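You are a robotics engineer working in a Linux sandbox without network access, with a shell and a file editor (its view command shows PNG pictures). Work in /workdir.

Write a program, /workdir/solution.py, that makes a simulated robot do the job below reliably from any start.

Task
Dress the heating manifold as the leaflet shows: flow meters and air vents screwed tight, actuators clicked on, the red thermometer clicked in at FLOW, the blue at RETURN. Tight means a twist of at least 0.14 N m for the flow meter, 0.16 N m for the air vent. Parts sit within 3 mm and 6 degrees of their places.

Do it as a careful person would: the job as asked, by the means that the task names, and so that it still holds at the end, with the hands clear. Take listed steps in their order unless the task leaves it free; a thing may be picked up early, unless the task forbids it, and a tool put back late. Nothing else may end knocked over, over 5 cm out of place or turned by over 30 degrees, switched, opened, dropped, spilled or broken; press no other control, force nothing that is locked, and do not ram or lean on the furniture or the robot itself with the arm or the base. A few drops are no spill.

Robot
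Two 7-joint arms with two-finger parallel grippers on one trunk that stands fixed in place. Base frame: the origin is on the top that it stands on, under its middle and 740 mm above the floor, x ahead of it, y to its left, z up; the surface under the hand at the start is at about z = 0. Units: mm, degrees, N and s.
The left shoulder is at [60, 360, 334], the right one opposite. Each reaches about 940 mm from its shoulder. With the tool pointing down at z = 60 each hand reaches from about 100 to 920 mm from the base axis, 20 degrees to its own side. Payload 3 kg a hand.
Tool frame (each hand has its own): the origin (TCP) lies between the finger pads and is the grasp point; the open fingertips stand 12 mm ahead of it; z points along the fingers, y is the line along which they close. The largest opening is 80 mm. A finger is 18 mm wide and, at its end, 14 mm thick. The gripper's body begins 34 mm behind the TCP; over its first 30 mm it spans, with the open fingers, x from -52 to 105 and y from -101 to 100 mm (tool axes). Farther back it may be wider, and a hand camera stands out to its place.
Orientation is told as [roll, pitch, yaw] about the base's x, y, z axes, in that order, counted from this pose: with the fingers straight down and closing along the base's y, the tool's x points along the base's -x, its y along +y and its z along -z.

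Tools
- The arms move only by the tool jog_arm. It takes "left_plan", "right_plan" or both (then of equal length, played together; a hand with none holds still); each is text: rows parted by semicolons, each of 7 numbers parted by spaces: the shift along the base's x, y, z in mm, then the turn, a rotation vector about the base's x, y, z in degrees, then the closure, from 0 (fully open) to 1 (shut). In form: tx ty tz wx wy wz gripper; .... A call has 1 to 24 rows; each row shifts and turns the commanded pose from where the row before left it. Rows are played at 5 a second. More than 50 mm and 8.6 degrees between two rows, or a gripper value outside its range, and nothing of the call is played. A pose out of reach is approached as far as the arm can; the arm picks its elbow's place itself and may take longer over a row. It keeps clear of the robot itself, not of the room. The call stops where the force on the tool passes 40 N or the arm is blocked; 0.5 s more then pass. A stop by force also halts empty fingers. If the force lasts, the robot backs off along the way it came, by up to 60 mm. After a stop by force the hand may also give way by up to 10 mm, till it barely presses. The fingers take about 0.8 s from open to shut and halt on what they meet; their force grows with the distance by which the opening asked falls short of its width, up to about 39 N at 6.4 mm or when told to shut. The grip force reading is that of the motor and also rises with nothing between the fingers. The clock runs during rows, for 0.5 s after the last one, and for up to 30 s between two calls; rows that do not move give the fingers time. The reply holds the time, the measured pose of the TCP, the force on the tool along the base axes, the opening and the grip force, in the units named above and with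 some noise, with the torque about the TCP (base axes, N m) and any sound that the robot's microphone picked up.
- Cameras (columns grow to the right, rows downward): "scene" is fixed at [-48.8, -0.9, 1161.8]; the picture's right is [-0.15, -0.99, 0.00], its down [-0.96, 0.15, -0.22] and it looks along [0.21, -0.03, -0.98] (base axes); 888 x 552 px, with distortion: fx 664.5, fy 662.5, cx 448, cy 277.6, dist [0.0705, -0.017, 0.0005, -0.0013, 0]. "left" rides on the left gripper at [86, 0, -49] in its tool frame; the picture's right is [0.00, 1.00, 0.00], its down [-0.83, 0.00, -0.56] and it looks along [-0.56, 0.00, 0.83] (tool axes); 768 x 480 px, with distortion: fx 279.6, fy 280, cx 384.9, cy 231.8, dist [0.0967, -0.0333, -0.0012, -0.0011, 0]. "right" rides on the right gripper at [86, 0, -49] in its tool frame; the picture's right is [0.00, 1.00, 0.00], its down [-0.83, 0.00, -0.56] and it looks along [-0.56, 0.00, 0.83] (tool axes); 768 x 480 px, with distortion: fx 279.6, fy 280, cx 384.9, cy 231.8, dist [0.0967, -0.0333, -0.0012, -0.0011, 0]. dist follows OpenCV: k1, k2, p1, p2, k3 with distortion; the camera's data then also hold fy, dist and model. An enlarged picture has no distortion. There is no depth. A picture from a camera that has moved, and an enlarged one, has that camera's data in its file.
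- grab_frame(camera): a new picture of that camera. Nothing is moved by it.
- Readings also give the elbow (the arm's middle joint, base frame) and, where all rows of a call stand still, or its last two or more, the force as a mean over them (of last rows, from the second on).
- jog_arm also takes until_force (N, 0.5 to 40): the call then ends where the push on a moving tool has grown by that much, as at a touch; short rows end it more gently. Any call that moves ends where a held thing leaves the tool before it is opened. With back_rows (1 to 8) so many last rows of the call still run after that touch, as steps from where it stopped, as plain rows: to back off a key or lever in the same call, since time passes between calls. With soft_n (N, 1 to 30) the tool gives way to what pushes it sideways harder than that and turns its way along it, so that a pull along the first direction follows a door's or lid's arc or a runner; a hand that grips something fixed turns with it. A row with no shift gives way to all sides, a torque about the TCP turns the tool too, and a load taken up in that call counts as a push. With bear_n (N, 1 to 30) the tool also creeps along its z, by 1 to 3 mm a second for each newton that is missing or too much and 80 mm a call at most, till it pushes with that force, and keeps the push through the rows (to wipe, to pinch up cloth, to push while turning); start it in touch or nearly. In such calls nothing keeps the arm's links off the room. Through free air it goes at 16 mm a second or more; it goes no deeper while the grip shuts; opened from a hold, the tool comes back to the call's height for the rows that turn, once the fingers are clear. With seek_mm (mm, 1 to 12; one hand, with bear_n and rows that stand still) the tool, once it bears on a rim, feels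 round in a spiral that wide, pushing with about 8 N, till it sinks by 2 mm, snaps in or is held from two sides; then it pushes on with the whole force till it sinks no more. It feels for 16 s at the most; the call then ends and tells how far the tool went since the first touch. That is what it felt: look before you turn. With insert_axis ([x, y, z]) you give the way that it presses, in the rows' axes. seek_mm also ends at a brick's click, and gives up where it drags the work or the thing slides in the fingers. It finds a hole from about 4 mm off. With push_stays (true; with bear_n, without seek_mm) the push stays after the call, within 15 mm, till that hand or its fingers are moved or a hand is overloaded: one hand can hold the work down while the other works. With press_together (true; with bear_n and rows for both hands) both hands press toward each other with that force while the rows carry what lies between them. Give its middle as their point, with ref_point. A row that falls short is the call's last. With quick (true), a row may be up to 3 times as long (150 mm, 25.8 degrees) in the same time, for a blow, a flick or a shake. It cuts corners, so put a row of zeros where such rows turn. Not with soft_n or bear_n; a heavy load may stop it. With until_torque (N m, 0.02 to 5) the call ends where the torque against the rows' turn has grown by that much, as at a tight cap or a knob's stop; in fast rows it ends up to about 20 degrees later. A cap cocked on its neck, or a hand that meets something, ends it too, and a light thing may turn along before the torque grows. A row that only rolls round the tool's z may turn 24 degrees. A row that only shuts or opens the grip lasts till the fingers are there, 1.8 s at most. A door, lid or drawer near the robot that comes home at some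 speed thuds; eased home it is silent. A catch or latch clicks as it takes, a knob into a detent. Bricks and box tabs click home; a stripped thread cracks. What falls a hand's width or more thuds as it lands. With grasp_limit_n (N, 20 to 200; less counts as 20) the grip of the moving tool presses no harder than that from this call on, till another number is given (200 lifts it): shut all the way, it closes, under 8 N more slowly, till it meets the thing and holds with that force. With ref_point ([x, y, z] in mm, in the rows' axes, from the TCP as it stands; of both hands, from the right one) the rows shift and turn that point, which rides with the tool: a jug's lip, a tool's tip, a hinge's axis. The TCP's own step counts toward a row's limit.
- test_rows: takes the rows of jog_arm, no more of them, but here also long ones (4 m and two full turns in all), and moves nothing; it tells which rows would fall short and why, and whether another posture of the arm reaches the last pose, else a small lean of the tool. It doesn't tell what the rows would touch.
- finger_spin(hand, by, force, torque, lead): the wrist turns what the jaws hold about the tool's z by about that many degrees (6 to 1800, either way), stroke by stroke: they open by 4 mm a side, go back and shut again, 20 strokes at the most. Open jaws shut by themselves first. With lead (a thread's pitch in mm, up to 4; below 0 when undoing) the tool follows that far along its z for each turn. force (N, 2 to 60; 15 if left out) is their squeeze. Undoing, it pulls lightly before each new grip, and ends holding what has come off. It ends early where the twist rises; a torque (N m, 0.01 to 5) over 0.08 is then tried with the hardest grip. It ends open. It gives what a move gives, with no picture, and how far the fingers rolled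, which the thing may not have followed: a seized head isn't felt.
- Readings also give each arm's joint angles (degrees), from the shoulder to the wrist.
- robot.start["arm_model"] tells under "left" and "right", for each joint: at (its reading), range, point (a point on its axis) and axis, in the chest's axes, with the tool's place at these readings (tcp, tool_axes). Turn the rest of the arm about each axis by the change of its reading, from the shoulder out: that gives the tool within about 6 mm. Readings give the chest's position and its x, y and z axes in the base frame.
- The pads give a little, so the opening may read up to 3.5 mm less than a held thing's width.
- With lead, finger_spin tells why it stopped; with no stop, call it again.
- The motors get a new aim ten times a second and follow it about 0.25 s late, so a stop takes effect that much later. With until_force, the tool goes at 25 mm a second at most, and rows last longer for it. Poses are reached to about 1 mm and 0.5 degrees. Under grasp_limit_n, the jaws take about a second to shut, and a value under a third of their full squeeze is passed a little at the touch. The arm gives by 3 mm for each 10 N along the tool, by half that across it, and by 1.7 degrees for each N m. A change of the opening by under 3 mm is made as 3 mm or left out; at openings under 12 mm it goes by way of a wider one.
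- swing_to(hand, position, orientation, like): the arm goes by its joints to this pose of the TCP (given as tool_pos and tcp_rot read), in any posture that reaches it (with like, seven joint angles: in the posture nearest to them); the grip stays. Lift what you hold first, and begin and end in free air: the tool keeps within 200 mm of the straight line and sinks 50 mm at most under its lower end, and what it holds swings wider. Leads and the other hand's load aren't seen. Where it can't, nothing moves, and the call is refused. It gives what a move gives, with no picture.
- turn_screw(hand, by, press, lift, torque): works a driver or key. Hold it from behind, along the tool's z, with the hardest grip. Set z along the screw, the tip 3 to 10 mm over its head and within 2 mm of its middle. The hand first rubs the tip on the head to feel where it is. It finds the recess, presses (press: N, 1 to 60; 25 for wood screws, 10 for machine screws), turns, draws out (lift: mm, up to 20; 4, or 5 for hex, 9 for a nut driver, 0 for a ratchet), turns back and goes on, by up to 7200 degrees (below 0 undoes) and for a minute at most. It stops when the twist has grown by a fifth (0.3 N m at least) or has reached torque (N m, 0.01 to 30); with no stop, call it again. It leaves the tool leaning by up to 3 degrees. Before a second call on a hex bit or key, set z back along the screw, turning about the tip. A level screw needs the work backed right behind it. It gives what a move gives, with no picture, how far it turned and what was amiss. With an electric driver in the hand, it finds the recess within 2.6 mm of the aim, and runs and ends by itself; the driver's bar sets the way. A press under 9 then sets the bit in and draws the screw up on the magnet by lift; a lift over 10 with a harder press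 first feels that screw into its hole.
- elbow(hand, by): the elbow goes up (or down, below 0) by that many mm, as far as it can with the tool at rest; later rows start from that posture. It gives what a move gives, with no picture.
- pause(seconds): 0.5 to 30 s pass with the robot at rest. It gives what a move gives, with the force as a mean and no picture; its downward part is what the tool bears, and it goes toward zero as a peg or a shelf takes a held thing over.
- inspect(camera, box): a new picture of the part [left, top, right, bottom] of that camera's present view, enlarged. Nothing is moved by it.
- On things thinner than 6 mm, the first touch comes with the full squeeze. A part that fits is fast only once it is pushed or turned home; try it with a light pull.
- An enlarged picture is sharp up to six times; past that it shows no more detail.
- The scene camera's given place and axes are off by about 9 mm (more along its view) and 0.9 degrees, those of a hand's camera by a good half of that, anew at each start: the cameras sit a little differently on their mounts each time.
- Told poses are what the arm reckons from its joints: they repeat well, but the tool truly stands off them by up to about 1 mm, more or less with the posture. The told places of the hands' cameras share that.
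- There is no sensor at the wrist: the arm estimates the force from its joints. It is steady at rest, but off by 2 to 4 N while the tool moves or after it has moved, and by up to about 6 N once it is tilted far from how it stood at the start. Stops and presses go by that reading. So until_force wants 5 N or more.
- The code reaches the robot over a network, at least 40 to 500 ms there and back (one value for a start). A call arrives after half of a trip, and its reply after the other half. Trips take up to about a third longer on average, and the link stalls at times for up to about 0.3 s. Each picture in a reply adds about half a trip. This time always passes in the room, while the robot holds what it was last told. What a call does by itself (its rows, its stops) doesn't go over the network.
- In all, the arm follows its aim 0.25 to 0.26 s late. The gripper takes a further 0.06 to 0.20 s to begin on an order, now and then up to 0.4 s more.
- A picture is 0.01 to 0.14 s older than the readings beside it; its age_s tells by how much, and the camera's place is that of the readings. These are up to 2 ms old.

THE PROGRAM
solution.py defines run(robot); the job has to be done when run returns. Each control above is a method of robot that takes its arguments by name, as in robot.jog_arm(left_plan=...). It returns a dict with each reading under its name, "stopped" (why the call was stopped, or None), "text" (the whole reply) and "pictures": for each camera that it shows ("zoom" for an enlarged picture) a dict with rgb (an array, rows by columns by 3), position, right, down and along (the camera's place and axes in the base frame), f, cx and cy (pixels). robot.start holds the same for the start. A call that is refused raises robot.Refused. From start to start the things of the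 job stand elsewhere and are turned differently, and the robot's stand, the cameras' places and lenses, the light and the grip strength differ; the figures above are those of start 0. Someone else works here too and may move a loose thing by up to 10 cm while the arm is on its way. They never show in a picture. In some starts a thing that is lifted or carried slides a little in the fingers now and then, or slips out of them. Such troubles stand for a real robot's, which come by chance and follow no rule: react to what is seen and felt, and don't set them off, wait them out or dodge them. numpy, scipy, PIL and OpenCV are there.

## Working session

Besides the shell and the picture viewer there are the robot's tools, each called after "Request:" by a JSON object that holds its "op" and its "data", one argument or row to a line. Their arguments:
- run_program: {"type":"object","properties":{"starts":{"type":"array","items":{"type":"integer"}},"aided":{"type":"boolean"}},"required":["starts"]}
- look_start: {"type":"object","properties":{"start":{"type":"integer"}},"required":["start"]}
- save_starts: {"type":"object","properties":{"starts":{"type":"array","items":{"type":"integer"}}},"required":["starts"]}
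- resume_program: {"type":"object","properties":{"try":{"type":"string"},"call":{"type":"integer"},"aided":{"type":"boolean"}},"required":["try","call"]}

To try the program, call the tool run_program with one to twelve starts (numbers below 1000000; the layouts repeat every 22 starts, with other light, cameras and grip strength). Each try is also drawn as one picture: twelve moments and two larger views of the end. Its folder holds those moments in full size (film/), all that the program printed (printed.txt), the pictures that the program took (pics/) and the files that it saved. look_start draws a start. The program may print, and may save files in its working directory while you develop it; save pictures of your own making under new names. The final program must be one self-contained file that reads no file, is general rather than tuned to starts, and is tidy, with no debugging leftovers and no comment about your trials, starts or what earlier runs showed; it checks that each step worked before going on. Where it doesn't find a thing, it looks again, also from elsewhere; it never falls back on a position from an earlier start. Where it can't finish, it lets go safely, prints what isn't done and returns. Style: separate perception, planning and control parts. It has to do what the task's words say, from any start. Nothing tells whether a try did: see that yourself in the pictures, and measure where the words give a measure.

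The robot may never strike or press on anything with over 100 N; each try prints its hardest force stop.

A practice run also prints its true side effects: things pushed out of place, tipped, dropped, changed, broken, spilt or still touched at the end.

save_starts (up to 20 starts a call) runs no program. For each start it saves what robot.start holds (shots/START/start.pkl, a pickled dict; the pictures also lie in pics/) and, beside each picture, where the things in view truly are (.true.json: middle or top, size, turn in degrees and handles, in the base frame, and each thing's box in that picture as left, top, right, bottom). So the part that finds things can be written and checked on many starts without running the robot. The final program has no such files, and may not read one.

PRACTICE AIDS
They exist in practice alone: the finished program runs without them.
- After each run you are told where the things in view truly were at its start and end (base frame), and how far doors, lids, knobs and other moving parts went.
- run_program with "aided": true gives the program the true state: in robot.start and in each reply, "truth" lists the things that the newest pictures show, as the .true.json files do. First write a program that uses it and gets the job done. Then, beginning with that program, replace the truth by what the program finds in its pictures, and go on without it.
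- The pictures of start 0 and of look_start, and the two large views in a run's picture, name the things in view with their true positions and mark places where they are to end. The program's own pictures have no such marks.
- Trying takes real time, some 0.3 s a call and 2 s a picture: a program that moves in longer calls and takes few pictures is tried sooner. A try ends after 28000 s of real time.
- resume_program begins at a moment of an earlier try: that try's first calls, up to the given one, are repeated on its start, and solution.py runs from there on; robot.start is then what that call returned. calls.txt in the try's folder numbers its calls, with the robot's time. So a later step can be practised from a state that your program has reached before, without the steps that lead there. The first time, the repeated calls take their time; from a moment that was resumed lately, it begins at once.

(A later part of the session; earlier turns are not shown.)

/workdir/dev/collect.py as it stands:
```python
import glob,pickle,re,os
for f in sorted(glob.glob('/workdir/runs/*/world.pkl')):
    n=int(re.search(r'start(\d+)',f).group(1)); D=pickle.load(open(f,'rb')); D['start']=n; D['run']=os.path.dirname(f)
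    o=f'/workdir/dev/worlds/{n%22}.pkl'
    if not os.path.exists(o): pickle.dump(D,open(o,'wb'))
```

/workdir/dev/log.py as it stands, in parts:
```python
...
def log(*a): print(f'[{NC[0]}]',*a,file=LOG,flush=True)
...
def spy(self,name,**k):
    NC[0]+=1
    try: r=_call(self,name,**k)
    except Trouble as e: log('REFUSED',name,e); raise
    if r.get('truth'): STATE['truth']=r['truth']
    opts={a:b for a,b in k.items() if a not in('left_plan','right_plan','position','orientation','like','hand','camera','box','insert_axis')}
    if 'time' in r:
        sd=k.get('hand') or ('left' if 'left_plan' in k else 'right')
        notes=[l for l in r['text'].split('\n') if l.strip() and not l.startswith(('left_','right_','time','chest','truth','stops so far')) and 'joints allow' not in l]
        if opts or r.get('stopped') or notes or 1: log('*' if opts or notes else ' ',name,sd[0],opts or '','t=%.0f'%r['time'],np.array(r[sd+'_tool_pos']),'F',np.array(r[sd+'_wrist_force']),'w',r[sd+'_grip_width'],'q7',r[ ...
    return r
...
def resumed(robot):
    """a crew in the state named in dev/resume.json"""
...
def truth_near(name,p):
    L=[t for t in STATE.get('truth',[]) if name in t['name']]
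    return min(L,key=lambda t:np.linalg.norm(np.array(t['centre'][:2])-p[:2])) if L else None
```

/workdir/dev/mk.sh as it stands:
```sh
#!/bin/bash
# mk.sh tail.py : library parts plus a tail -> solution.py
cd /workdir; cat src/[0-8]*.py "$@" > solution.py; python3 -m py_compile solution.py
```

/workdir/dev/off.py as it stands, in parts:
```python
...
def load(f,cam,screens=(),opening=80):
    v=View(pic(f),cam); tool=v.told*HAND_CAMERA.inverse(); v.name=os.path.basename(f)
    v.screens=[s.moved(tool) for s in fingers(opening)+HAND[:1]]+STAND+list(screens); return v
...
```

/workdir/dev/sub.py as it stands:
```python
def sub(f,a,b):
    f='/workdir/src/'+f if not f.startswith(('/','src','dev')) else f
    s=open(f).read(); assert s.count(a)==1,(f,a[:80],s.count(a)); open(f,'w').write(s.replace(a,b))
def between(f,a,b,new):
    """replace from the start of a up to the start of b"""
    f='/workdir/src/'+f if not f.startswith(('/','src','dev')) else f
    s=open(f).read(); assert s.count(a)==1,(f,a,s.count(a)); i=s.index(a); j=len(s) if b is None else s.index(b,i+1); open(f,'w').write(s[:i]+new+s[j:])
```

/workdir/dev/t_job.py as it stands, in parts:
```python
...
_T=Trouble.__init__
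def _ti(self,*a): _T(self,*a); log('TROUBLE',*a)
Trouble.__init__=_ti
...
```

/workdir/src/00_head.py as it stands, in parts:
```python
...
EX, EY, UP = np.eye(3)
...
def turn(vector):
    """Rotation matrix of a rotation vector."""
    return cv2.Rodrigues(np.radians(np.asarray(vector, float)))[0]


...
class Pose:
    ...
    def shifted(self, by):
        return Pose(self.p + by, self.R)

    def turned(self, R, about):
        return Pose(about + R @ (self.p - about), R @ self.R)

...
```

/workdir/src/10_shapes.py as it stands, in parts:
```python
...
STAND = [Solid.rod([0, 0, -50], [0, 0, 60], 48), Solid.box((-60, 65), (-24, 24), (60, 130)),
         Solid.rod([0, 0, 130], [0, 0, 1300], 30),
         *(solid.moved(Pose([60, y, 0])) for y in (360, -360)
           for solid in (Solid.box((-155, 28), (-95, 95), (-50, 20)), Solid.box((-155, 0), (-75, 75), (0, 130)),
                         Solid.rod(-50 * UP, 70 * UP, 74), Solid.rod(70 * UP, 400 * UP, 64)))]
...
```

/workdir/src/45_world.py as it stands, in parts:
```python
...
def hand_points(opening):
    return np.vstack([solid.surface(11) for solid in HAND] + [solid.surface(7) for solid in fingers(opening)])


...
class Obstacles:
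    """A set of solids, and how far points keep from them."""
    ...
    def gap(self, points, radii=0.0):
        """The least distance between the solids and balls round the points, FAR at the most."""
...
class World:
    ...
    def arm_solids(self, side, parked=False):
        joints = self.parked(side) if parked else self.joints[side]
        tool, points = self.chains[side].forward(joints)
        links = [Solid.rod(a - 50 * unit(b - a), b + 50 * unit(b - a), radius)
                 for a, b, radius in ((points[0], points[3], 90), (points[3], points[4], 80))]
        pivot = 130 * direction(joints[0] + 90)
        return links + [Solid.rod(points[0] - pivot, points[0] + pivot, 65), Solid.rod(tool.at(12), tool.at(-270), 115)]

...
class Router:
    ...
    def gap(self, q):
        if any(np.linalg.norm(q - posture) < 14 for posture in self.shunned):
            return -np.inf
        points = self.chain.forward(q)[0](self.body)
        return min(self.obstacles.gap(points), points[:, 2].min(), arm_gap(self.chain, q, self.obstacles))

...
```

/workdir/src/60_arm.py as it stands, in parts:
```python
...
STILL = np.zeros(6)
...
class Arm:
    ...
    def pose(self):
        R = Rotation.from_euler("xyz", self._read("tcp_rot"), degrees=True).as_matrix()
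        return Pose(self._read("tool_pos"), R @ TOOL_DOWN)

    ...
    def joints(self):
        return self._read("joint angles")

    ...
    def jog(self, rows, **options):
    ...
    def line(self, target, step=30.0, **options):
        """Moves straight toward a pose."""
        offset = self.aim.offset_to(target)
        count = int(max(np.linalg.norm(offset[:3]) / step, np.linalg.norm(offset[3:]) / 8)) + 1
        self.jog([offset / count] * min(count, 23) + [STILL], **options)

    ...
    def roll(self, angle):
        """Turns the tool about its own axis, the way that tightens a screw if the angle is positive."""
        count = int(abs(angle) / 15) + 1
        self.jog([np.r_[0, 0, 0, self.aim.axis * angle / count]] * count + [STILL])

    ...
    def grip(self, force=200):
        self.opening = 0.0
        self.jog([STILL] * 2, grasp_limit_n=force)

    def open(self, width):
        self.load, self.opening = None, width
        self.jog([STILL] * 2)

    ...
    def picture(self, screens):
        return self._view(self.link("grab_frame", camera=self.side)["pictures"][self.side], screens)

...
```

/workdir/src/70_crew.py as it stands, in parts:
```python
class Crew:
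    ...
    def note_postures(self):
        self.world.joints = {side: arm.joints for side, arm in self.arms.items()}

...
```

Request:
{"op": "run_program", "data": {
  "starts": [28,29,33,34,36]
}}

```text
start 28: the program ran to its end; ended at 48 s after 50 calls; force stops 0; side effects: none; picture: runs/027_start28/film.png
truly, at the start (base frame, mm): locking collar middle [272.0, 183.0, 8.0], turned -132.0 degrees; adapter ring middle [218.0, -198.0, 6.0], turned 80.0 degrees; locking collar middle [129.0, -29.0, 8.0], turned -137.0 degrees; adapter ring middle [485.0, -348.0, 6.0], turned 91.0 degrees; locking collar middle [141.0, -169.0, 8.0], turned 72.0 degrees; adapter ring middle [361.0, -531.0, 6.0], turned 59.0 degrees; locking collar middle [331.0, 244.0, 8.0], turned 1.0 degrees; adapter ring middle [193.0, -414.0, 6.0], turned -143.0 degrees; flow meter middle [399.0, 84.0, 28.0], turned -106.0 degrees; valve actuator middle [386.0, -430.0, 27.0], turned -90.0 degrees; flow meter middle [254.0, 107.0, 11.0], turned 4.0 degrees; valve actuator middle [446.0, -449.0, 21.0], turned -33.0 degrees; flow meter middle [347.0, 114.0, 11.0], turned -81.0 degrees; valve actuator middle [584.0, -403.0, 21.0], turned -144.0 degrees; flow meter middle [445.0, 206.0, 11.0], turned -112.0 degrees; valve actuator middle [538.0, -506.0, 21.0], turned -79.0 degrees
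truly, at the end (base frame, mm): locking collar middle [272.0, 183.0, 8.0], turned -132.0 degrees; adapter ring middle [218.0, -198.0, 6.0], turned 80.0 degrees; locking collar middle [129.0, -29.0, 8.0], turned -137.0 degrees; adapter ring middle [485.0, -348.0, 6.0], turned 91.0 degrees; locking collar middle [141.0, -169.0, 8.0], turned 72.0 degrees; adapter ring middle [361.0, -531.0, 6.0], turned 59.0 degrees; locking collar middle [331.0, 244.0, 8.0], turned 1.0 degrees; adapter ring middle [193.0, -414.0, 6.0], turned -143.0 degrees; flow meter middle [399.0, 84.0, 28.0], turned -106.0 degrees; valve actuator middle [386.0, -430.0, 27.0], turned -90.0 degrees; flow meter middle [254.0, 107.0, 11.0], turned 4.0 degrees; valve actuator middle [446.0, -449.0, 21.0], turned -33.0 degrees; flow meter middle [347.0, 114.0, 11.0], turned -81.0 degrees; valve actuator middle [584.0, -403.0, 21.0], turned -144.0 degrees; flow meter middle [445.0, 206.0, 11.0], turned -112.0 degrees; valve actuator middle [538.0, -506.0, 21.0], turned -79.0 degrees
20 [] 46

start 29: the program ran to its end; ended at 50 s after 51 calls; force stops 0; side effects: none; picture: runs/027_start29/film.png
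truly, at the start (base frame, mm): locking collar middle [111.0, -20.0, 8.0], turned -2.0 degrees; adapter ring middle [397.0, -527.0, 6.0], turned -14.0 degrees; locking collar middle [265.0, 211.0, 8.0], turned 26.0 degrees; adapter ring middle [570.0, -397.0, 6.0], turned 49.0 degrees; locking collar middle [177.0, -46.0, 8.0], turned -136.0 degrees; adapter ring middle [198.0, -422.0, 6.0], turned -176.0 degrees; locking collar middle [481.0, 143.0, 8.0], turned 55.0 degrees; adapter ring middle [494.0, -469.0, 6.0], turned 10.0 degrees; flow meter middle [298.0, 106.0, 11.0], turned -93.0 degrees; valve actuator middle [322.0, -412.0, 27.0], turned -94.0 degrees; flow meter middle [244.0, 100.0, 11.0], turned -100.0 degrees; valve actuator middle [220.0, -351.0, 21.0], turned 0.0 degrees; flow meter middle [481.0, 45.0, 28.0], turned -73.0 degrees; valve actuator middle [402.0, -396.0, 27.0], turned -68.0 degrees; flow meter middle [359.0, 206.0, 11.0], turned 15.0 degrees; valve actuator middle [433.0, -458.0, 27.0], turned -90.0 degrees
truly, at the end (base frame, mm): locking collar middle [111.0, -20.0, 8.0], turned -2.0 degrees; adapter ring middle [397.0, -527.0, 6.0], turned -14.0 degrees; locking collar middle [265.0, 211.0, 8.0], turned 26.0 degrees; adapter ring middle [570.0, -397.0, 6.0], turned 49.0 degrees; locking collar middle [177.0, -46.0, 8.0], turned -136.0 degrees; adapter ring middle [198.0, -422.0, 6.0], turned -176.0 degrees; locking collar middle [481.0, 143.0, 8.0], turned 55.0 degrees; adapter ring middle [494.0, -469.0, 6.0], turned 10.0 degrees; flow meter middle [298.0, 106.0, 11.0], turned -93.0 degrees; valve actuator middle [322.0, -412.0, 27.0], turned -94.0 degrees; flow meter middle [244.0, 100.0, 11.0], turned -100.0 degrees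; valve actuator middle [220.0, -351.0, 21.0], turned 0.0 degrees; flow meter middle [481.0, 45.0, 28.0], turned -73.0 degrees; valve actuator middle [402.0, -396.0, 27.0], turned -68.0 degrees; flow meter middle [359.0, 206.0, 11.0], turned 15.0 degrees; valve actuator middle [433.0, -458.0, 27.0], turned -90.0 degrees
20 [] 49

start 33: the program ran to its end; ended at 64 s after 51 calls; force stops 0; side effects: none; picture: runs/027_start33/film.png
truly, at the start (base frame, mm): locking collar middle [181.0, -11.0, 8.0], turned 3.0 degrees; adapter ring middle [145.0, -176.0, 6.0], turned 153.0 degrees; locking collar middle [121.0, 207.0, 8.0], turned 51.0 degrees; adapter ring middle [216.0, -161.0, 6.0], turned -106.0 degrees; locking collar middle [177.0, 63.0, 8.0], turned -129.0 degrees; adapter ring middle [108.0, -252.0, 6.0], turned -60.0 degrees; locking collar middle [161.0, 296.0, 8.0], turned -64.0 degrees; adapter ring middle [394.0, -272.0, 6.0], turned -7.0 degrees; flow meter middle [329.0, 342.0, 11.0], turned -25.0 degrees; valve actuator middle [345.0, -192.0, 21.0], turned 117.0 degrees; flow meter middle [496.0, 338.0, 11.0], turned -146.0 degrees; valve actuator middle [359.0, -341.0, 21.0], turned 47.0 degrees; flow meter middle [451.0, 275.0, 11.0], turned -8.0 degrees; valve actuator middle [424.0, -199.0, 27.0], turned -122.0 degrees; flow meter middle [391.0, 361.0, 28.0], turned -122.0 degrees; valve actuator middle [518.0, -226.0, 21.0], turned 13.0 degrees
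truly, at the end (base frame, mm): locking collar middle [181.0, -11.0, 8.0], turned 3.0 degrees; adapter ring middle [145.0, -176.0, 6.0], turned 153.0 degrees; locking collar middle [121.0, 207.0, 8.0], turned 51.0 degrees; adapter ring middle [216.0, -161.0, 6.0], turned -106.0 degrees; locking collar middle [177.0, 63.0, 8.0], turned -129.0 degrees; adapter ring middle [108.0, -252.0, 6.0], turned -60.0 degrees; locking collar middle [161.0, 296.0, 8.0], turned -64.0 degrees; adapter ring middle [394.0, -272.0, 6.0], turned -7.0 degrees; flow meter middle [329.0, 342.0, 11.0], turned -25.0 degrees; valve actuator middle [345.0, -192.0, 21.0], turned 117.0 degrees; flow meter middle [496.0, 338.0, 11.0], turned -146.0 degrees; valve actuator middle [359.0, -341.0, 21.0], turned 47.0 degrees; flow meter middle [451.0, 275.0, 11.0], turned -8.0 degrees; valve actuator middle [424.0, -199.0, 27.0], turned -122.0 degrees; flow meter middle [391.0, 361.0, 28.0], turned -122.0 degrees; valve actuator middle [518.0, -226.0, 21.0], turned 13.0 degrees
20 [] 48

start 34: the program ran to its end; ended at 50 s after 51 calls; force stops 0; side effects: none; picture: runs/027_start34/film.png
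truly, at the start (base frame, mm): locking collar middle [147.0, -156.0, 8.0], turned 43.0 degrees; adapter ring middle [204.0, -415.0, 6.0], turned 96.0 degrees; locking collar middle [430.0, 104.0, 8.0], turned -108.0 degrees; adapter ring middle [446.0, -397.0, 6.0], turned -2.0 degrees; locking collar middle [215.0, 82.0, 8.0], turned 49.0 degrees; adapter ring middle [208.0, -91.0, 6.0], turned 128.0 degrees; locking collar middle [142.0, -76.0, 8.0], turned 179.0 degrees; adapter ring middle [180.0, -233.0, 6.0], turned 160.0 degrees; flow meter middle [350.0, 132.0, 28.0], turned -82.0 degrees; valve actuator middle [277.0, -402.0, 27.0], turned -94.0 degrees; flow meter middle [287.0, 241.0, 11.0], turned 131.0 degrees; valve actuator middle [377.0, -464.0, 21.0], turned -62.0 degrees; flow meter middle [286.0, 138.0, 28.0], turned -117.0 degrees; valve actuator middle [548.0, -415.0, 21.0], turned -178.0 degrees; flow meter middle [479.0, 194.0, 11.0], turned 92.0 degrees; valve actuator middle [513.0, -523.0, 21.0], turned 8.0 degrees
truly, at the end (base frame, mm): locking collar middle [147.0, -156.0, 8.0], turned 43.0 degrees; adapter ring middle [204.0, -415.0, 6.0], turned 96.0 degrees; locking collar middle [430.0, 104.0, 8.0], turned -108.0 degrees; adapter ring middle [446.0, -397.0, 6.0], turned -2.0 degrees; locking collar middle [215.0, 82.0, 8.0], turned 49.0 degrees; adapter ring middle [208.0, -91.0, 6.0], turned 128.0 degrees; locking collar middle [142.0, -76.0, 8.0], turned 179.0 degrees; adapter ring middle [180.0, -233.0, 6.0], turned 160.0 degrees; flow meter middle [350.0, 132.0, 28.0], turned -82.0 degrees; valve actuator middle [277.0, -402.0, 27.0], turned -94.0 degrees; flow meter middle [287.0, 241.0, 11.0], turned 131.0 degrees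; valve actuator middle [377.0, -464.0, 21.0], turned -62.0 degrees; flow meter middle [286.0, 138.0, 28.0], turned -117.0 degrees; valve actuator middle [548.0, -415.0, 21.0], turned -178.0 degrees; flow meter middle [479.0, 194.0, 11.0], turned 92.0 degrees; air vent middle [453.0, -198.0, 16.0], turned 153.0 degrees
20 [] 41

start 36: the program ran to its end; ended at 50 s after 51 calls; force stops 0; side effects: none; picture: runs/027_start36/film.png
truly, at the start (base frame, mm): locking collar middle [402.0, 248.0, 8.0], turned -14.0 degrees; adapter ring middle [168.0, -118.0, 6.0], turned 8.0 degrees; locking collar middle [519.0, 111.0, 8.0], turned -174.0 degrees; adapter ring middle [145.0, -234.0, 6.0], turned 155.0 degrees; locking collar middle [91.0, -113.0, 8.0], turned 34.0 degrees; adapter ring middle [180.0, -179.0, 6.0], turned -1.0 degrees; locking collar middle [203.0, 24.0, 8.0], turned -78.0 degrees; adapter ring middle [186.0, -449.0, 6.0], turned -43.0 degrees; flow meter middle [141.0, 99.0, 11.0], turned -147.0 degrees; valve actuator middle [304.0, -401.0, 21.0], turned 37.0 degrees; flow meter middle [226.0, 177.0, 11.0], turned -138.0 degrees; valve actuator middle [376.0, -551.0, 21.0], turned -167.0 degrees; flow meter middle [403.0, 71.0, 11.0], turned -43.0 degrees; valve actuator middle [397.0, -377.0, 27.0], turned -80.0 degrees; flow meter middle [389.0, 175.0, 28.0], turned -86.0 degrees; valve actuator middle [445.0, -455.0, 21.0], turned -179.0 degrees
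truly, at the end (base frame, mm): locking collar middle [402.0, 248.0, 8.0], turned -14.0 degrees; adapter ring middle [168.0, -118.0, 6.0], turned 8.0 degrees; locking collar middle [519.0, 111.0, 8.0], turned -174.0 degrees; adapter ring middle [145.0, -234.0, 6.0], turned 155.0 degrees; locking collar middle [91.0, -113.0, 8.0], turned 34.0 degrees; adapter ring middle [180.0, -179.0, 6.0], turned -1.0 degrees; locking collar middle [203.0, 24.0, 8.0], turned -78.0 degrees; adapter ring middle [186.0, -449.0, 6.0], turned -43.0 degrees; flow meter middle [141.0, 99.0, 11.0], turned -147.0 degrees; valve actuator middle [304.0, -401.0, 21.0], turned 37.0 degrees; flow meter middle [226.0, 177.0, 11.0], turned -138.0 degrees; valve actuator middle [376.0, -551.0, 21.0], turned -167.0 degrees; flow meter middle [403.0, 71.0, 11.0], turned -43.0 degrees; valve actuator middle [397.0, -377.0, 27.0], turned -80.0 degrees; flow meter middle [389.0, 175.0, 28.0], turned -86.0 degrees; valve actuator middle [445.0, -455.0, 21.0], turned -179.0 degrees
20 [] 46
```

Request:
{"op": "run_program", "data": {
  "starts": [37,39,41,42,43]
}}

```text
start 37: the program ran to its end; ended at 50 s after 52 calls; force stops 0; side effects: none; picture: runs/028_start37/film.png
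truly, at the start (base frame, mm): locking collar middle [170.0, -78.0, 8.0], turned 101.0 degrees; adapter ring middle [503.0, -264.0, 6.0], turned 118.0 degrees; locking collar middle [170.0, 242.0, 8.0], turned 173.0 degrees; adapter ring middle [454.0, -415.0, 6.0], turned 14.0 degrees; locking collar middle [189.0, 75.0, 8.0], turned -150.0 degrees; adapter ring middle [135.0, -244.0, 6.0], turned 114.0 degrees; locking collar middle [210.0, 350.0, 8.0], turned -45.0 degrees; adapter ring middle [125.0, -167.0, 6.0], turned -42.0 degrees; flow meter middle [340.0, 213.0, 11.0], turned -11.0 degrees; valve actuator middle [265.0, -272.0, 21.0], turned 90.0 degrees; flow meter middle [233.0, 203.0, 11.0], turned -171.0 degrees; valve actuator middle [320.0, -396.0, 27.0], turned -108.0 degrees; flow meter middle [414.0, 195.0, 28.0], turned -112.0 degrees; valve actuator middle [394.0, -291.0, 21.0], turned 57.0 degrees; flow meter middle [374.0, 303.0, 11.0], turned 143.0 degrees; valve actuator middle [581.0, -334.0, 21.0], turned -95.0 degrees
truly, at the end (base frame, mm): locking collar middle [170.0, -78.0, 8.0], turned 101.0 degrees; adapter ring middle [503.0, -264.0, 6.0], turned 118.0 degrees; locking collar middle [170.0, 242.0, 8.0], turned 173.0 degrees; adapter ring middle [454.0, -415.0, 6.0], turned 14.0 degrees; locking collar middle [189.0, 75.0, 8.0], turned -150.0 degrees; adapter ring middle [135.0, -244.0, 6.0], turned 114.0 degrees; locking collar middle [210.0, 350.0, 8.0], turned -45.0 degrees; adapter ring middle [125.0, -167.0, 6.0], turned -42.0 degrees; flow meter middle [340.0, 213.0, 11.0], turned -11.0 degrees; valve actuator middle [265.0, -272.0, 21.0], turned 90.0 degrees; flow meter middle [233.0, 203.0, 11.0], turned -171.0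 degrees; valve actuator middle [320.0, -396.0, 27.0], turned -108.0 degrees; flow meter middle [414.0, 195.0, 28.0], turned -112.0 degrees; valve actuator middle [394.0, -291.0, 21.0], turned 57.0 degrees; flow meter middle [374.0, 303.0, 11.0], turned 143.0 degrees; valve actuator middle [581.0, -334.0, 21.0], turned -95.0 degrees
20 [] 41

start 39: the program ran to its end; ended at 70 s after 53 calls; force stops 0; side effects: none; picture: runs/028_start39/film.png
truly, at the start (base frame, mm): locking collar middle [289.0, 246.0, 8.0], turned -158.0 degrees; adapter ring middle [263.0, -429.0, 6.0], turned 4.0 degrees; locking collar middle [226.0, 216.0, 8.0], turned 16.0 degrees; locking collar middle [99.0, 6.0, 8.0], turned -109.0 degrees; adapter ring middle [426.0, -548.0, 6.0], turned -76.0 degrees; locking collar middle [159.0, 210.0, 8.0], turned 141.0 degrees; adapter ring middle [191.0, -174.0, 6.0], turned -35.0 degrees; flow meter middle [307.0, 157.0, 11.0], turned 78.0 degrees; valve actuator middle [344.0, -387.0, 21.0], turned -155.0 degrees; flow meter middle [463.0, 69.0, 11.0], turned -140.0 degrees; valve actuator middle [332.0, -477.0, 21.0], turned 146.0 degrees; flow meter middle [377.0, 85.0, 11.0], turned -27.0 degrees; valve actuator middle [425.0, -383.0, 27.0], turned -88.0 degrees; flow meter middle [490.0, 210.0, 11.0], turned 99.0 degrees; valve actuator middle [425.0, -460.0, 27.0], turned -51.0 degrees; air vent middle [473.0, -221.0, 27.0], turned -100.0 degrees
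truly, at the end (base frame, mm): locking collar middle [289.0, 246.0, 8.0], turned -158.0 degrees; adapter ring middle [263.0, -429.0, 6.0], turned 4.0 degrees; locking collar middle [226.0, 216.0, 8.0], turned 16.0 degrees; adapter ring middle [140.0, -503.0, 6.0], turned -58.0 degrees; locking collar middle [99.0, 6.0, 8.0], turned -109.0 degrees; adapter ring middle [426.0, -548.0, 6.0], turned -76.0 degrees; locking collar middle [159.0, 210.0, 8.0], turned 141.0 degrees; adapter ring middle [191.0, -174.0, 6.0], turned -35.0 degrees; flow meter middle [307.0, 157.0, 11.0], turned 78.0 degrees; valve actuator middle [344.0, -387.0, 21.0], turned -155.0 degrees; flow meter middle [463.0, 69.0, 11.0], turned -140.0 degrees; valve actuator middle [332.0, -477.0, 21.0], turned 146.0 degrees; flow meter middle [377.0, 85.0, 11.0], turned -27.0 degrees; valve actuator middle [425.0, -383.0, 27.0], turned -88.0 degrees; flow meter middle [490.0, 210.0, 11.0], turned 99.0 degrees; valve actuator middle [425.0, -460.0, 27.0], turned -51.0 degrees
20 [] 43

start 41: the program ran to its end; ended at 49 s after 51 calls; force stops 0; side effects: none; picture: runs/028_start41/film.png
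truly, at the start (base frame, mm): locking collar middle [239.0, 202.0, 8.0], turned -172.0 degrees; adapter ring middle [143.0, -236.0, 6.0], turned -151.0 degrees; locking collar middle [273.0, 255.0, 8.0], turned -6.0 degrees; adapter ring middle [424.0, -476.0, 6.0], turned 99.0 degrees; locking collar middle [166.0, -41.0, 8.0], turned 7.0 degrees; adapter ring middle [191.0, 69.0, 6.0], turned -45.0 degrees; locking collar middle [482.0, 184.0, 8.0], turned 1.0 degrees; adapter ring middle [152.0, -99.0, 6.0], turned 7.0 degrees; flow meter middle [296.0, 206.0, 28.0], turned -76.0 degrees; valve actuator middle [242.0, -290.0, 27.0], turned -88.0 degrees; flow meter middle [337.0, 266.0, 11.0], turned -137.0 degrees; valve actuator middle [350.0, -335.0, 27.0], turned -82.0 degrees; flow meter middle [352.0, 179.0, 28.0], turned -79.0 degrees; valve actuator middle [560.0, -325.0, 21.0], turned 10.0 degrees; flow meter middle [449.0, 339.0, 11.0], turned -74.0 degrees; valve actuator middle [497.0, -423.0, 21.0], turned -124.0 degrees
truly, at the end (base frame, mm): locking collar middle [239.0, 202.0, 8.0], turned -172.0 degrees; adapter ring middle [143.0, -236.0, 6.0], turned -151.0 degrees; locking collar middle [273.0, 255.0, 8.0], turned -6.0 degrees; adapter ring middle [424.0, -476.0, 6.0], turned 99.0 degrees; locking collar middle [166.0, -41.0, 8.0], turned 7.0 degrees; adapter ring middle [191.0, 69.0, 6.0], turned -45.0 degrees; locking collar middle [482.0, 184.0, 8.0], turned 1.0 degrees; adapter ring middle [152.0, -99.0, 6.0], turned 7.0 degrees; flow meter middle [296.0, 206.0, 28.0], turned -76.0 degrees; valve actuator middle [242.0, -290.0, 27.0], turned -88.0 degrees; flow meter middle [337.0, 266.0, 11.0], turned -137.0 degrees; valve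 actuator middle [350.0, -335.0, 27.0], turned -82.0 degrees; flow meter middle [352.0, 179.0, 28.0], turned -79.0 degrees; valve actuator middle [560.0, -325.0, 21.0], turned 10.0 degrees; flow meter middle [449.0, 339.0, 11.0], turned -74.0 degrees; valve actuator middle [497.0, -423.0, 21.0], turned -124.0 degrees
20 [] 42

start 42: the program ran to its end; ended at 57 s after 51 calls; force stops 0; side effects: none; picture: runs/028_start42/film.png
truly, at the start (base frame, mm): locking collar middle [75.0, -61.0, 8.0], turned -60.0 degrees; adapter ring middle [440.0, -525.0, 6.0], turned 131.0 degrees; locking collar middle [354.0, 300.0, 8.0], turned 40.0 degrees; adapter ring middle [188.0, -213.0, 6.0], turned -103.0 degrees; locking collar middle [102.0, 139.0, 8.0], turned 72.0 degrees; adapter ring middle [200.0, -432.0, 6.0], turned -69.0 degrees; locking collar middle [551.0, 153.0, 8.0], turned 82.0 degrees; adapter ring middle [170.0, -491.0, 6.0], turned -87.0 degrees; flow meter middle [306.0, 102.0, 11.0], turned -171.0 degrees; valve actuator middle [339.0, -360.0, 21.0], turned -94.0 degrees; flow meter middle [248.0, 154.0, 11.0], turned -166.0 degrees; flow meter middle [392.0, 133.0, 28.0], turned -111.0 degrees; valve actuator middle [430.0, -380.0, 21.0], turned -41.0 degrees; flow meter middle [468.0, 133.0, 11.0], turned -88.0 degrees; valve actuator middle [588.0, -436.0, 21.0], turned -131.0 degrees; air vent middle [463.0, -160.0, 27.0], turned -101.0 degrees
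truly, at the end (base frame, mm): locking collar middle [75.0, -61.0, 8.0], turned -60.0 degrees; adapter ring middle [440.0, -525.0, 6.0], turned 131.0 degrees; locking collar middle [354.0, 300.0, 8.0], turned 40.0 degrees; adapter ring middle [188.0, -213.0, 6.0], turned -103.0 degrees; locking collar middle [102.0, 139.0, 8.0], turned 72.0 degrees; adapter ring middle [200.0, -432.0, 6.0], turned -69.0 degrees; locking collar middle [551.0, 153.0, 8.0], turned 82.0 degrees; adapter ring middle [170.0, -491.0, 6.0], turned -87.0 degrees; flow meter middle [306.0, 102.0, 11.0], turned -171.0 degrees; valve actuator middle [339.0, -360.0, 21.0], turned -94.0 degrees; flow meter middle [248.0, 154.0, 11.0], turned -166.0 degrees; valve actuator middle [329.0, -451.0, 21.0], turned -140.0 degrees; flow meter middle [392.0, 133.0, 28.0], turned -111.0 degrees; valve actuator middle [430.0, -380.0, 21.0], turned -41.0 degrees; flow meter middle [468.0, 133.0, 11.0], turned -88.0 degrees; valve actuator middle [588.0, -436.0, 21.0], turned -131.0 degrees
20 [] 42

start 43: the program ran to its end; ended at 50 s after 50 calls; force stops 0; side effects: none; picture: runs/028_start43/film.png
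truly, at the start (base frame, mm): locking collar middle [180.0, -117.0, 8.0], turned 32.0 degrees; adapter ring middle [213.0, -429.0, 6.0], turned -177.0 degrees; locking collar middle [178.0, 210.0, 8.0], turned -161.0 degrees; adapter ring middle [352.0, -574.0, 6.0], turned 105.0 degrees; locking collar middle [166.0, 118.0, 8.0], turned -85.0 degrees; adapter ring middle [171.0, -248.0, 6.0], turned -14.0 degrees; locking collar middle [394.0, 210.0, 8.0], turned 13.0 degrees; adapter ring middle [441.0, -426.0, 6.0], turned 96.0 degrees; flow meter middle [250.0, 88.0, 11.0], turned 20.0 degrees; valve actuator middle [359.0, -394.0, 27.0], turned -116.0 degrees; flow meter middle [257.0, 299.0, 11.0], turned 89.0 degrees; valve actuator middle [351.0, -491.0, 21.0], turned -90.0 degrees; flow meter middle [462.0, 117.0, 11.0], turned 137.0 degrees; valve actuator middle [484.0, -335.0, 27.0], turned -98.0 degrees; flow meter middle [442.0, 281.0, 11.0], turned 38.0 degrees; valve actuator middle [455.0, -490.0, 21.0], turned -117.0 degrees
truly, at the end (base frame, mm): locking collar middle [180.0, -117.0, 8.0], turned 32.0 degrees; adapter ring middle [213.0, -429.0, 6.0], turned -177.0 degrees; locking collar middle [178.0, 210.0, 8.0], turned -161.0 degrees; adapter ring middle [352.0, -574.0, 6.0], turned 105.0 degrees; locking collar middle [166.0, 118.0, 8.0], turned -85.0 degrees; adapter ring middle [171.0, -248.0, 6.0], turned -14.0 degrees; locking collar middle [394.0, 210.0, 8.0], turned 13.0 degrees; adapter ring middle [441.0, -426.0, 6.0], turned 96.0 degrees; flow meter middle [250.0, 88.0, 11.0], turned 20.0 degrees; valve actuator middle [359.0, -394.0, 27.0], turned -116.0 degrees; flow meter middle [257.0, 299.0, 11.0], turned 89.0 degrees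; valve actuator middle [351.0, -491.0, 21.0], turned -90.0 degrees; flow meter middle [462.0, 117.0, 11.0], turned 137.0 degrees; valve actuator middle [484.0, -335.0, 27.0], turned -98.0 degrees; flow meter middle [442.0, 281.0, 11.0], turned 38.0 degrees; valve actuator middle [455.0, -490.0, 21.0], turned -117.0 degrees
20 [] 46
```

```bash
cd /workdir; python3 dev/collect.py; ls dev/worlds
```

```text
0.pkl
1.pkl
10.pkl
11.pkl
12.pkl
13.pkl
14.pkl
15.pkl
16.pkl
17.pkl
18.pkl
19.pkl
2.pkl
20.pkl
21.pkl
3.pkl
4.pkl
5.pkl
6.pkl
7.pkl
8.pkl
9.pkl
```

```bash
cd /workdir; ls runs/026_start23/state* | tail -3; echo '{"start":23,"state":"026_start23/state0318.pkl","call":341}' > dev/resume.json
cat > dev/t_x.py <<'E'
def run(robot):
    c,seats=resumed(robot); a=c.arms['left']; a.opening=42.5
    print('range7',a.chain.low[6],a.chain.high[6],'x axis',a.pose.R[:,0])
    for sg in (1,-1):
        r=robot.test_rows(left_plan=';'.join(f'0 0 0 0 0 {-sg*8} 0.47' for _ in range(24))); print(sg,r['text'][:420].replace('\n',' | '))
    c.note_postures(); own=Obstacles(STAND+c.world.arm_solids('right')); P=a.pose
    print([(k,round(own.gap(P.turned(turn(P.axis*k),P.p)(hand_points(42))))) for k in range(-90,271,30)])
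    tq=lambda:(np.array(a.link.readings['left_torque'])@a.pose.axis).round(3)
    tot=0
    for i in range(13):
        a.grip(25); t0=tq(); a.roll(90); t1=tq(); F=np.array(a.link.readings['left_wrist_force']); q=a.joints[6]
        a.open(42); t2=tq(); a.roll(-90); a.line(a.aim.shifted(-1.5/4*UP)); tot+=90
        s=''
        if i in (0,9,10,11,12):
            a.link('grab_frame',camera='left'); t=truth_near('vent',a.pose.p); s=t and (t['centre'],t['yaw'],t['tilt'])
        print(tot,t0,t1,t2,F,q,s)
E
dev/mk.sh dev/log.py dev/t_x.py
```

```text
runs/026_start23/state0253.pkl
runs/026_start23/state0288.pkl
runs/026_start23/state0318.pkl
```

Request:
{"op": "resume_program", "data": {
  "try": "026_start23",
  "call": 341,
  "aided": true
}}

```text
start 23: the program ran to its end; ended at 1225 s after 72 calls; force stops 0; side effects: none; picture: runs/029_start23/film.png
truly, at the start (base frame, mm): locking collar middle [25.0, 125.0, 8.0], turned -104.0 degrees; adapter ring middle [82.0, -138.0, 6.0], turned 173.0 degrees; locking collar middle [465.0, 212.0, 8.0], turned 6.0 degrees; adapter ring middle [122.0, -250.0, 6.0], turned -98.0 degrees; locking collar middle [139.0, -134.0, 8.0], turned 20.0 degrees; locking collar middle [338.0, 180.0, 8.0], turned 162.0 degrees; adapter ring middle [379.0, -490.0, 6.0], turned -24.0 degrees; flow meter middle [294.0, 88.0, 28.0], turned -110.0 degrees; valve actuator middle [216.0, -391.0, 27.0], turned -85.0 degrees; flow meter middle [257.0, 192.0, 11.0], turned 107.0 degrees; valve actuator middle [292.0, -433.0, 27.0], turned -96.0 degrees; flow meter middle [227.0, 86.0, 11.0], turned 178.0 degrees; valve actuator middle [381.0, -388.0, 21.0], turned -18.0 degrees; flow meter middle [354.0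, 107.0, 11.0], turned 92.0 degrees; valve actuator middle [503.0, -399.0, 21.0], turned 28.0 degrees; air vent middle [404.0, -194.0, 27.0], turned -75.0 degrees
truly, at the end (base frame, mm): locking collar middle [25.0, 125.0, 8.0], turned -104.0 degrees; adapter ring middle [82.0, -138.0, 6.0], turned 173.0 degrees; locking collar middle [465.0, 212.0, 8.0], turned 6.0 degrees; adapter ring middle [122.0, -250.0, 6.0], turned -98.0 degrees; locking collar middle [139.0, -134.0, 8.0], turned 20.0 degrees; locking collar middle [338.0, 180.0, 8.0], turned 162.0 degrees; adapter ring middle [379.0, -490.0, 6.0], turned -24.0 degrees; flow meter middle [325.0, -65.0, 94.0], turned 159.0 degrees; valve actuator middle [216.0, -391.0, 27.0], turned -85.0 degrees; flow meter middle [325.0, -115.0, 94.0], turned -68.0 degrees; valve actuator middle [292.0, -433.0, 27.0], turned -96.0 degrees; flow meter middle [325.0, -215.0, 94.0], turned 113.0 degrees; valve actuator middle [381.0, -388.0, 21.0], turned -18.0 degrees; flow meter middle [325.0, -165.0, 94.0], turned 153.0 degrees; valve actuator middle [503.0, -399.0, 21.0], turned 28.0 degrees; air vent middle [325.0, -280.0, 93.0], turned -47.0 degrees
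range7 -205.0 115.0 x axis [-0.9  0.   0.5]
1 every row is in reach
-1 left hand would fall short: row 14, 16, 17, 18, 19, 20, 21, 22, 23, 24 (row 14: joint 4 at its end (1 is at the shoulder); short by 2.0 mm and 8.0 degrees; another posture of the arm reaches the last pose)
[(-90, 60), (-60, 60), (-30, 60), (0, 60), (30, 60), (60, 60), (90, 60), (120, 60), (150, 60), (180, 60), (210, 60), (240, 60), (270, 60)]
90 -0.09 0.04 0.035 [ 2.4  0.7 -0.2] -51.4 ([325.0, -280.0, 93.0], -47.0, 0)
180 0.022 -0.128 -0.119 [ 1.5 -1.6  1.8] -50.8 
270 0.016 -0.009 0.005 [ 2.4 -0.6 -0.2] -51.0 
360 -0.035 0.028 0.036 [ 0.  -0.6  1.4] -51.4 
450 0.025 0.052 0.062 [2.  1.  1.8] -51.4 
540 0.007 0.047 0.056 [ 1.7 -1.9  0.4] -51.6 
630 0.004 0.005 -0.065 [ 1.5 -1.1  1.4] -51.3 
720 -0.052 -0.078 -0.064 [ 0.7 -0.8  1.1] -51.2 
810 -0.041 -0.072 -0.076 [ 0.5 -0.5  1.4] -51.3 
900 -0.014 0.039 0.038 [ 1.  -1.5  0.7] -51.6 ([325.0, -280.0, 93.0], -47.0, 0)
990 0.028 0.039 0.041 [ 1.6 -0.5  1.4] -51.6 ([325.0, -280.0, 93.0], -47.0, 0)
1080 0.011 0.03 0.025 [ 1.4 -1.2  2.4] -52.0 ([325.0, -280.0, 93.0], -47.0, 0)
1170 0.154 -0.083 0.084 [ 1.5 -2.4  1.2] -51.1 ([325.0, -280.0, 93.0], -47.0, 0)
```

```bash
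cd /workdir; grep -n finger_spin runs/026_start23/calls.txt | tail -4; python3 - <<'E'
import sys; sys.path.insert(0,'dev')
from sub import *
sub('dev/log.py',"except Trouble as e: log('REFUSED',name,e); raise","except Trouble as e:\n        NC[0]-=1; log('REFUSED',name,k.get('hand'),k.get('position'),k.get('like'),'from',self.readings.get(str(k.get('hand'))+'_joint angles')); raise")
sub('dev/log.py',"def _ti(self,*a): _T(self,*a); log('TROUBLE',*a)","def _ti(self,*a): _T(self,*a); 'refused' in a[0] or log('TROUBLE',*a)")
sub('dev/log.py',"'stops so far'))","'stops so far','head pan'))")
E
echo '{"start":23,"state":"026_start23/state0318.pkl","call":326}' > dev/resume.json
cat > dev/t_x.py <<'E'
def run(robot):
    c,seats=resumed(robot); a=c.arms['left']; a.opening=42.5
    print(a.pose.p,a.joints,'x axis',a.pose.R[:,0])
    for sg in (1,-1):
        r=robot.test_rows(left_plan=';'.join(f'0 0 0 0 0 {-sg*8} 0.47' for _ in range(24))); print(sg,r['text'][:420].replace('\n',' | '))
    c.note_postures(); own=Obstacles(STAND+c.world.arm_solids('right')); P=a.pose
    print([(k,round(own.gap(P.turned(turn(P.axis*k),P.p)(hand_points(42))))) for k in range(-90,271,30)])
    for i in range(9):
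        try: r=robot.finger_spin(hand='left',by=30,force=15,lead=1.5); s=[l for l in r['text'].split('\n') if l.startswith(('fingers','strokes','stopped'))]; a.link.readings=r
        except robot.Refused as e: s=e
        a.aim=a.pose; a.open(42); print(round(a.joints[6]),round(own.gap(a.pose(hand_points(42)))),s); a.roll(25)
E
dev/mk.sh dev/log.py dev/t_x.py
```

```text
298:298 1009.7 s finger_spin
327:327 1063.1 s finger_spin
328:328 1065.5 s finger_spin
329:329 1068.0 s finger_spinTraceback (most recent call last):
  File "<stdin>", line 4, in <module>
  File "/workdir/dev/sub.py", line 3, in sub
    s=open(f).read(); assert s.count(a)==1,(f,a[:80],s.count(a)); open(f,'w').write(s.replace(a,b))
                             ^^^^^^^^^^^^^
AssertionError: ('dev/log.py', "def _ti(self,*a): _T(self,*a); log('TROUBLE',*a)", 0)
```

```bash
cd /workdir; sed -i "s/_T(self,\*a); log('TROUBLE',\*a)/_T(self,*a); 'refused' in a[0] or log('TROUBLE',*a)/; s/'stops so far'))/'stops so far','head pan'))/" dev/log.py; grep -n "_ti\b\|_T(" dev/log.py; dev/mk.sh dev/log.py dev/t_x.py
```

```text
(no output)
```

Request:
{"op": "resume_program", "data": {
  "try": "026_start23",
  "call": 326,
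  "aided": true
}}

```text
start 23: the program ran to its end; ended at 1106 s after 29 calls; force stops 0; side effects: none; picture: runs/030_start23/film.png
truly, at the start (base frame, mm): locking collar middle [25.0, 125.0, 8.0], turned -104.0 degrees; adapter ring middle [82.0, -138.0, 6.0], turned 173.0 degrees; locking collar middle [465.0, 212.0, 8.0], turned 6.0 degrees; adapter ring middle [122.0, -250.0, 6.0], turned -98.0 degrees; locking collar middle [139.0, -134.0, 8.0], turned 20.0 degrees; locking collar middle [338.0, 180.0, 8.0], turned 162.0 degrees; adapter ring middle [379.0, -490.0, 6.0], turned -24.0 degrees; flow meter middle [294.0, 88.0, 28.0], turned -110.0 degrees; valve actuator middle [216.0, -391.0, 27.0], turned -85.0 degrees; flow meter middle [257.0, 192.0, 11.0], turned 107.0 degrees; valve actuator middle [292.0, -433.0, 27.0], turned -96.0 degrees; flow meter middle [227.0, 86.0, 11.0], turned 178.0 degrees; valve actuator middle [381.0, -388.0, 21.0], turned -18.0 degrees; flow meter middle [354.0, 107.0, 11.0], turned 92.0 degrees; valve actuator middle [503.0, -399.0, 21.0], turned 28.0 degrees; air vent middle [404.0, -194.0, 27.0], turned -75.0 degrees
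truly, at the end (base frame, mm): locking collar middle [25.0, 125.0, 8.0], turned -104.0 degrees; adapter ring middle [82.0, -138.0, 6.0], turned 173.0 degrees; locking collar middle [465.0, 212.0, 8.0], turned 6.0 degrees; adapter ring middle [122.0, -250.0, 6.0], turned -98.0 degrees; locking collar middle [139.0, -134.0, 8.0], turned 20.0 degrees; locking collar middle [338.0, 180.0, 8.0], turned 162.0 degrees; air vent middle [235.0, -280.0, 98.0], turned -101.0 degrees; blue thermometer middle [428.0, 43.0, 16.0], turned 159.0 degrees; leaflet middle [573.0, -109.0, 133.0], turned -90.0 degrees
[ 235.4 -279.2  108.9] [  64.1   36.9   11.7  100.5  -10.1   44.  -127. ] x axis [ 0.9 -0.5 -0. ]
1 left hand would fall short: row 2, 3, 4, 5, 6, 7, 8, 9, 10, 11, 12, 13, 14, 15, 16, 17, 18, 19, 20, 21, 22, 23, 24 (row 2: the arm would meet the robot's body; short by 0.0 mm and 4.0 degrees; another posture of the arm reaches the last pose)
-1 left hand would fall short: row 15, 16, 17, 18, 19, 20, 21, 22, 23, 24 (row 15: the arm would meet the robot's body; short by 0.0 mm and 6.0 degrees; another posture of the arm reaches the last pose)
[(-90, 42), (-60, 42), (-30, 42), (0, 42), (30, 26), (60, 29), (90, 42), (120, 17), (150, 27), (180, 42), (210, 26), (240, 29), (270, 42)]
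-127 42 ['fingers rolled: 0.0', 'strokes: 0', 'stopped: the wrist has no room to roll']
-138 32 ['fingers rolled: 0.0', 'strokes: 0', 'stopped: the wrist has no room to roll']
-138 32 ['fingers rolled: 0.0', 'strokes: 0', 'stopped: the wrist has no room to roll']
-138 32 ['fingers rolled: 0.0', 'strokes: 0', 'stopped: the wrist has no room to roll']
-138 32 ['fingers rolled: 0.0', 'strokes: 0', 'stopped: the wrist has no room to roll']
-138 31 ['fingers rolled: 0.0', 'strokes: 0', 'stopped: the wrist has no room to roll']
-138 31 ['fingers rolled: 0.0', 'strokes: 0', 'stopped: the wrist has no room to roll']
-138 31 ['fingers rolled: 0.0', 'strokes: 0', 'stopped: the wrist has no room to roll']
-138 31 ['fingers rolled: 0.0', 'strokes: 0', 'stopped: the wrist has no room to roll']
```

```bash
cd /workdir; dev/L 026_start25 66 80 150; cat > dev/t_x.py <<'E'
def run(robot):
    c,seats=resumed(robot); a=c.arms['left']; a.opening=42.5
    c.note_postures(); own=Obstacles(STAND+c.world.arm_solids('right'))
    for i in range(7):
        a.roll(-15); q=round(a.joints[6]); g=round(own.gap(a.pose(hand_points(42))))
        r=robot.finger_spin(hand='left',by=200,force=15,lead=1.5); s=[l for l in r['text'].split('\n') if l.startswith(('fingers','strokes','stopped'))]; a.link.readings=r
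        a.aim=a.pose; a.open(42); print(q,g,s,a.joints[6],a.pose.p)
E
dev/mk.sh dev/log.py dev/t_x.py
```

```text
[66]   swing_to l  t=113 [497.7 519.5 200.2] F [ 1.8 -0.2 -0.3] w 31.2 q7 -24.3 
[67]   swing_to l  t=115 [479.7 549.7 200.7] F [0.3 0.3 0.1] w 31.2 q7 -28.1 
[68]   swing_to l  t=116 [479.4 549.9  81.1] F [ 1.9 -0.4  0.2] w 31.2 q7 -22.8 
[69]   jog_arm l  t=117 [479.5 549.7  81.2] F [ 1.8 -0.2 -0.2] w 31.2 q7 -22.8 
[70]   locate_held d=[ 0.6 -0.6 -0.4] ang=[-0.2 -0.4  0.5] s=0.73
[71]   jog_arm l  t=119 [480.  550.1  40.1] F [ 0.6  0.5 -0.1] w 31.2 q7 -21.2 
[72] * jog_arm l {'until_force': 12} t=121 [480.3 550.5  16. ] F [ 0.5 -0.2  1.5] w 31.2 q7 -20.4 
[73]   jog_arm l  t=122 [480.3 550.6  15.2] F [-0.3 -0.4  1.1] w 46.1 q7 -20.3 
[74]   jog_arm l  t=124 [479.9 550.3  81. ] F [-0.6  0.8 -0.4] w 46.1 q7 -23.0 
[75]   locate_resting air vent d=[-1.3 -7.1  0. ] ang=0.0 s=0.82
[75] MOVE air vent ~ right h28 t90 s0 e0 [ 458.4 -127.2   16. ] -> [ 580. -400.   16.] cost 0.1 0.0 cpu 49
[76]   swing_to l  t=129 [616.7 523.1 421.8] F [1.2 0.9 0.8] w 46.1 q7 -51.2 
[77]   swing_to l  t=132 [509.9 428.2 790.1] F [ 1.4 -0.4 -0.7] w 46.1 q7 -78.4 
[78]   swing_to l  t=133 [386.  388.8 915.5] F [ 1.8 -0.4  0.5] w 46.1 q7 -89.1 
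[79]   jog_arm r  t=135 [ 385.1 -331.8  915.6] F [-1.5 -1.9  0. ] w 46.0 q7 -89.8 
[80]   swing_to r  t=138 [ 607.2 -199.   554.4] F [-2.3 -0.5 -0.3] w 46.0 q7 -37.9 
```

Request:
{"op": "resume_program", "data": {
  "try": "026_start23",
  "call": 326
}}

```text
start 23: the program ran to its end; ended at 1239 s after 21 calls; force stops 0; side effects: none; picture: runs/031_start23/film.png
truly, at the start (base frame, mm): locking collar middle [25.0, 125.0, 8.0], turned -104.0 degrees; adapter ring middle [82.0, -138.0, 6.0], turned 173.0 degrees; locking collar middle [465.0, 212.0, 8.0], turned 6.0 degrees; adapter ring middle [122.0, -250.0, 6.0], turned -98.0 degrees; locking collar middle [139.0, -134.0, 8.0], turned 20.0 degrees; locking collar middle [338.0, 180.0, 8.0], turned 162.0 degrees; adapter ring middle [379.0, -490.0, 6.0], turned -24.0 degrees; flow meter middle [294.0, 88.0, 28.0], turned -110.0 degrees; valve actuator middle [216.0, -391.0, 27.0], turned -85.0 degrees; flow meter middle [257.0, 192.0, 11.0], turned 107.0 degrees; valve actuator middle [292.0, -433.0, 27.0], turned -96.0 degrees; flow meter middle [227.0, 86.0, 11.0], turned 178.0 degrees; valve actuator middle [381.0, -388.0, 21.0], turned -18.0 degrees; flow meter middle [354.0, 107.0, 11.0], turned 92.0 degrees; valve actuator middle [503.0, -399.0, 21.0], turned 28.0 degrees; air vent middle [404.0, -194.0, 27.0], turned -75.0 degrees
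truly, at the end (base frame, mm): locking collar middle [25.0, 125.0, 8.0], turned -104.0 degrees; adapter ring middle [82.0, -138.0, 6.0], turned 173.0 degrees; locking collar middle [465.0, 212.0, 8.0], turned 6.0 degrees; adapter ring middle [122.0, -250.0, 6.0], turned -98.0 degrees; locking collar middle [139.0, -134.0, 8.0], turned 20.0 degrees; adapter ring middle [108.0, -496.0, 6.0], turned -86.0 degrees; locking collar middle [338.0, 180.0, 8.0], turned 162.0 degrees; flow meter middle [325.0, -65.0, 94.0], turned 159.0 degrees; valve actuator middle [216.0, -391.0, 27.0], turned -85.0 degrees; flow meter middle [325.0, -115.0, 94.0], turned -68.0 degrees; valve actuator middle [292.0, -433.0, 27.0], turned -96.0 degrees; flow meter middle [325.0, -215.0, 94.0], turned 113.0 degrees; flow meter middle [325.0, -165.0, 94.0], turned 153.0 degrees; air vent middle [325.0, -280.0, 93.0], turned -47.0 degrees; air vent middle [235.0, -280.0, 94.0], turned 178.0 degrees; blue thermometer middle [428.0, 43.0, 16.0], turned 159.0 degrees
-113 42 ['fingers rolled: 0.0', 'strokes: 0', 'stopped: the wrist has no room to roll'] -113.3 [ 235.2 -279.   108.7]
-99 41 ['fingers rolled: 0.0', 'strokes: 0', 'stopped: the wrist has no room to roll'] -99.4 [ 234.6 -279.4  108.8]
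-86 42 ['fingers rolled: 0.0', 'strokes: 0', 'stopped: the wrist has no room to roll'] -85.8 [ 235.2 -279.4  109.1]
-70 42 ['fingers rolled: 200.0', 'strokes: 7'] -94.6 [ 234.4 -279.1  107.6]
-80 42 ['fingers rolled: 200.0', 'strokes: 4'] -46.3 [ 234.8 -279.3  107.1]
-33 42 ['fingers rolled: 200.0', 'strokes: 4'] -52.3 [ 234.9 -279.3  106.2]
-38 40 ['fingers rolled: 200.0', 'strokes: 4'] -57.7 [ 235.3 -279.   105.7]
```

```bash
cd /workdir; cat > dev/t_x.py <<'E'
def run(robot):
    c,seats=resumed(robot); a=c.arms['left']; a.opening=42.5
    a.line(a.aim.shifted(-4.5*UP)); a.roll(-100)
    for i in range(16):
        a.grip(25); q0=a.joints[6]; r=a.jog([np.r_[0,0,0,a.aim.axis*15]]*6+[STILL],until_torque=0.2); q=a.joints[6]; tq=np.array(a.link.readings['left_torque'])[2]; F=np.array(a.link.readings['left_wrist_force'])
        a.open(42); a.roll(q-q0); a.link('grab_frame',camera='left'); t=truth_near('vent',a.pose.p)
        print(i,round(q0-q),tq,F,str(r['stopped'])[:70],t and (t['centre'][2],t['yaw'],t['tilt']),a.link.heard)
E
dev/mk.sh dev/log.py dev/t_x.py; python3 - <<'E'
import pickle,glob,numpy as np
print(sorted({tuple(np.round(pickle.load(open(f,'rb'))['manifold'][0][:2]/5)*5) for f in glob.glob('/workdir/dev/worlds/*.pkl')}))
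E
```

```text
[(np.float64(235.0), np.float64(-65.0)), (np.float64(285.0), np.float64(-65.0)), (np.float64(285.0), np.float64(-15.0)), (np.float64(285.0), np.float64(35.0)), (np.float64(285.0), np.float64(135.0))]
```

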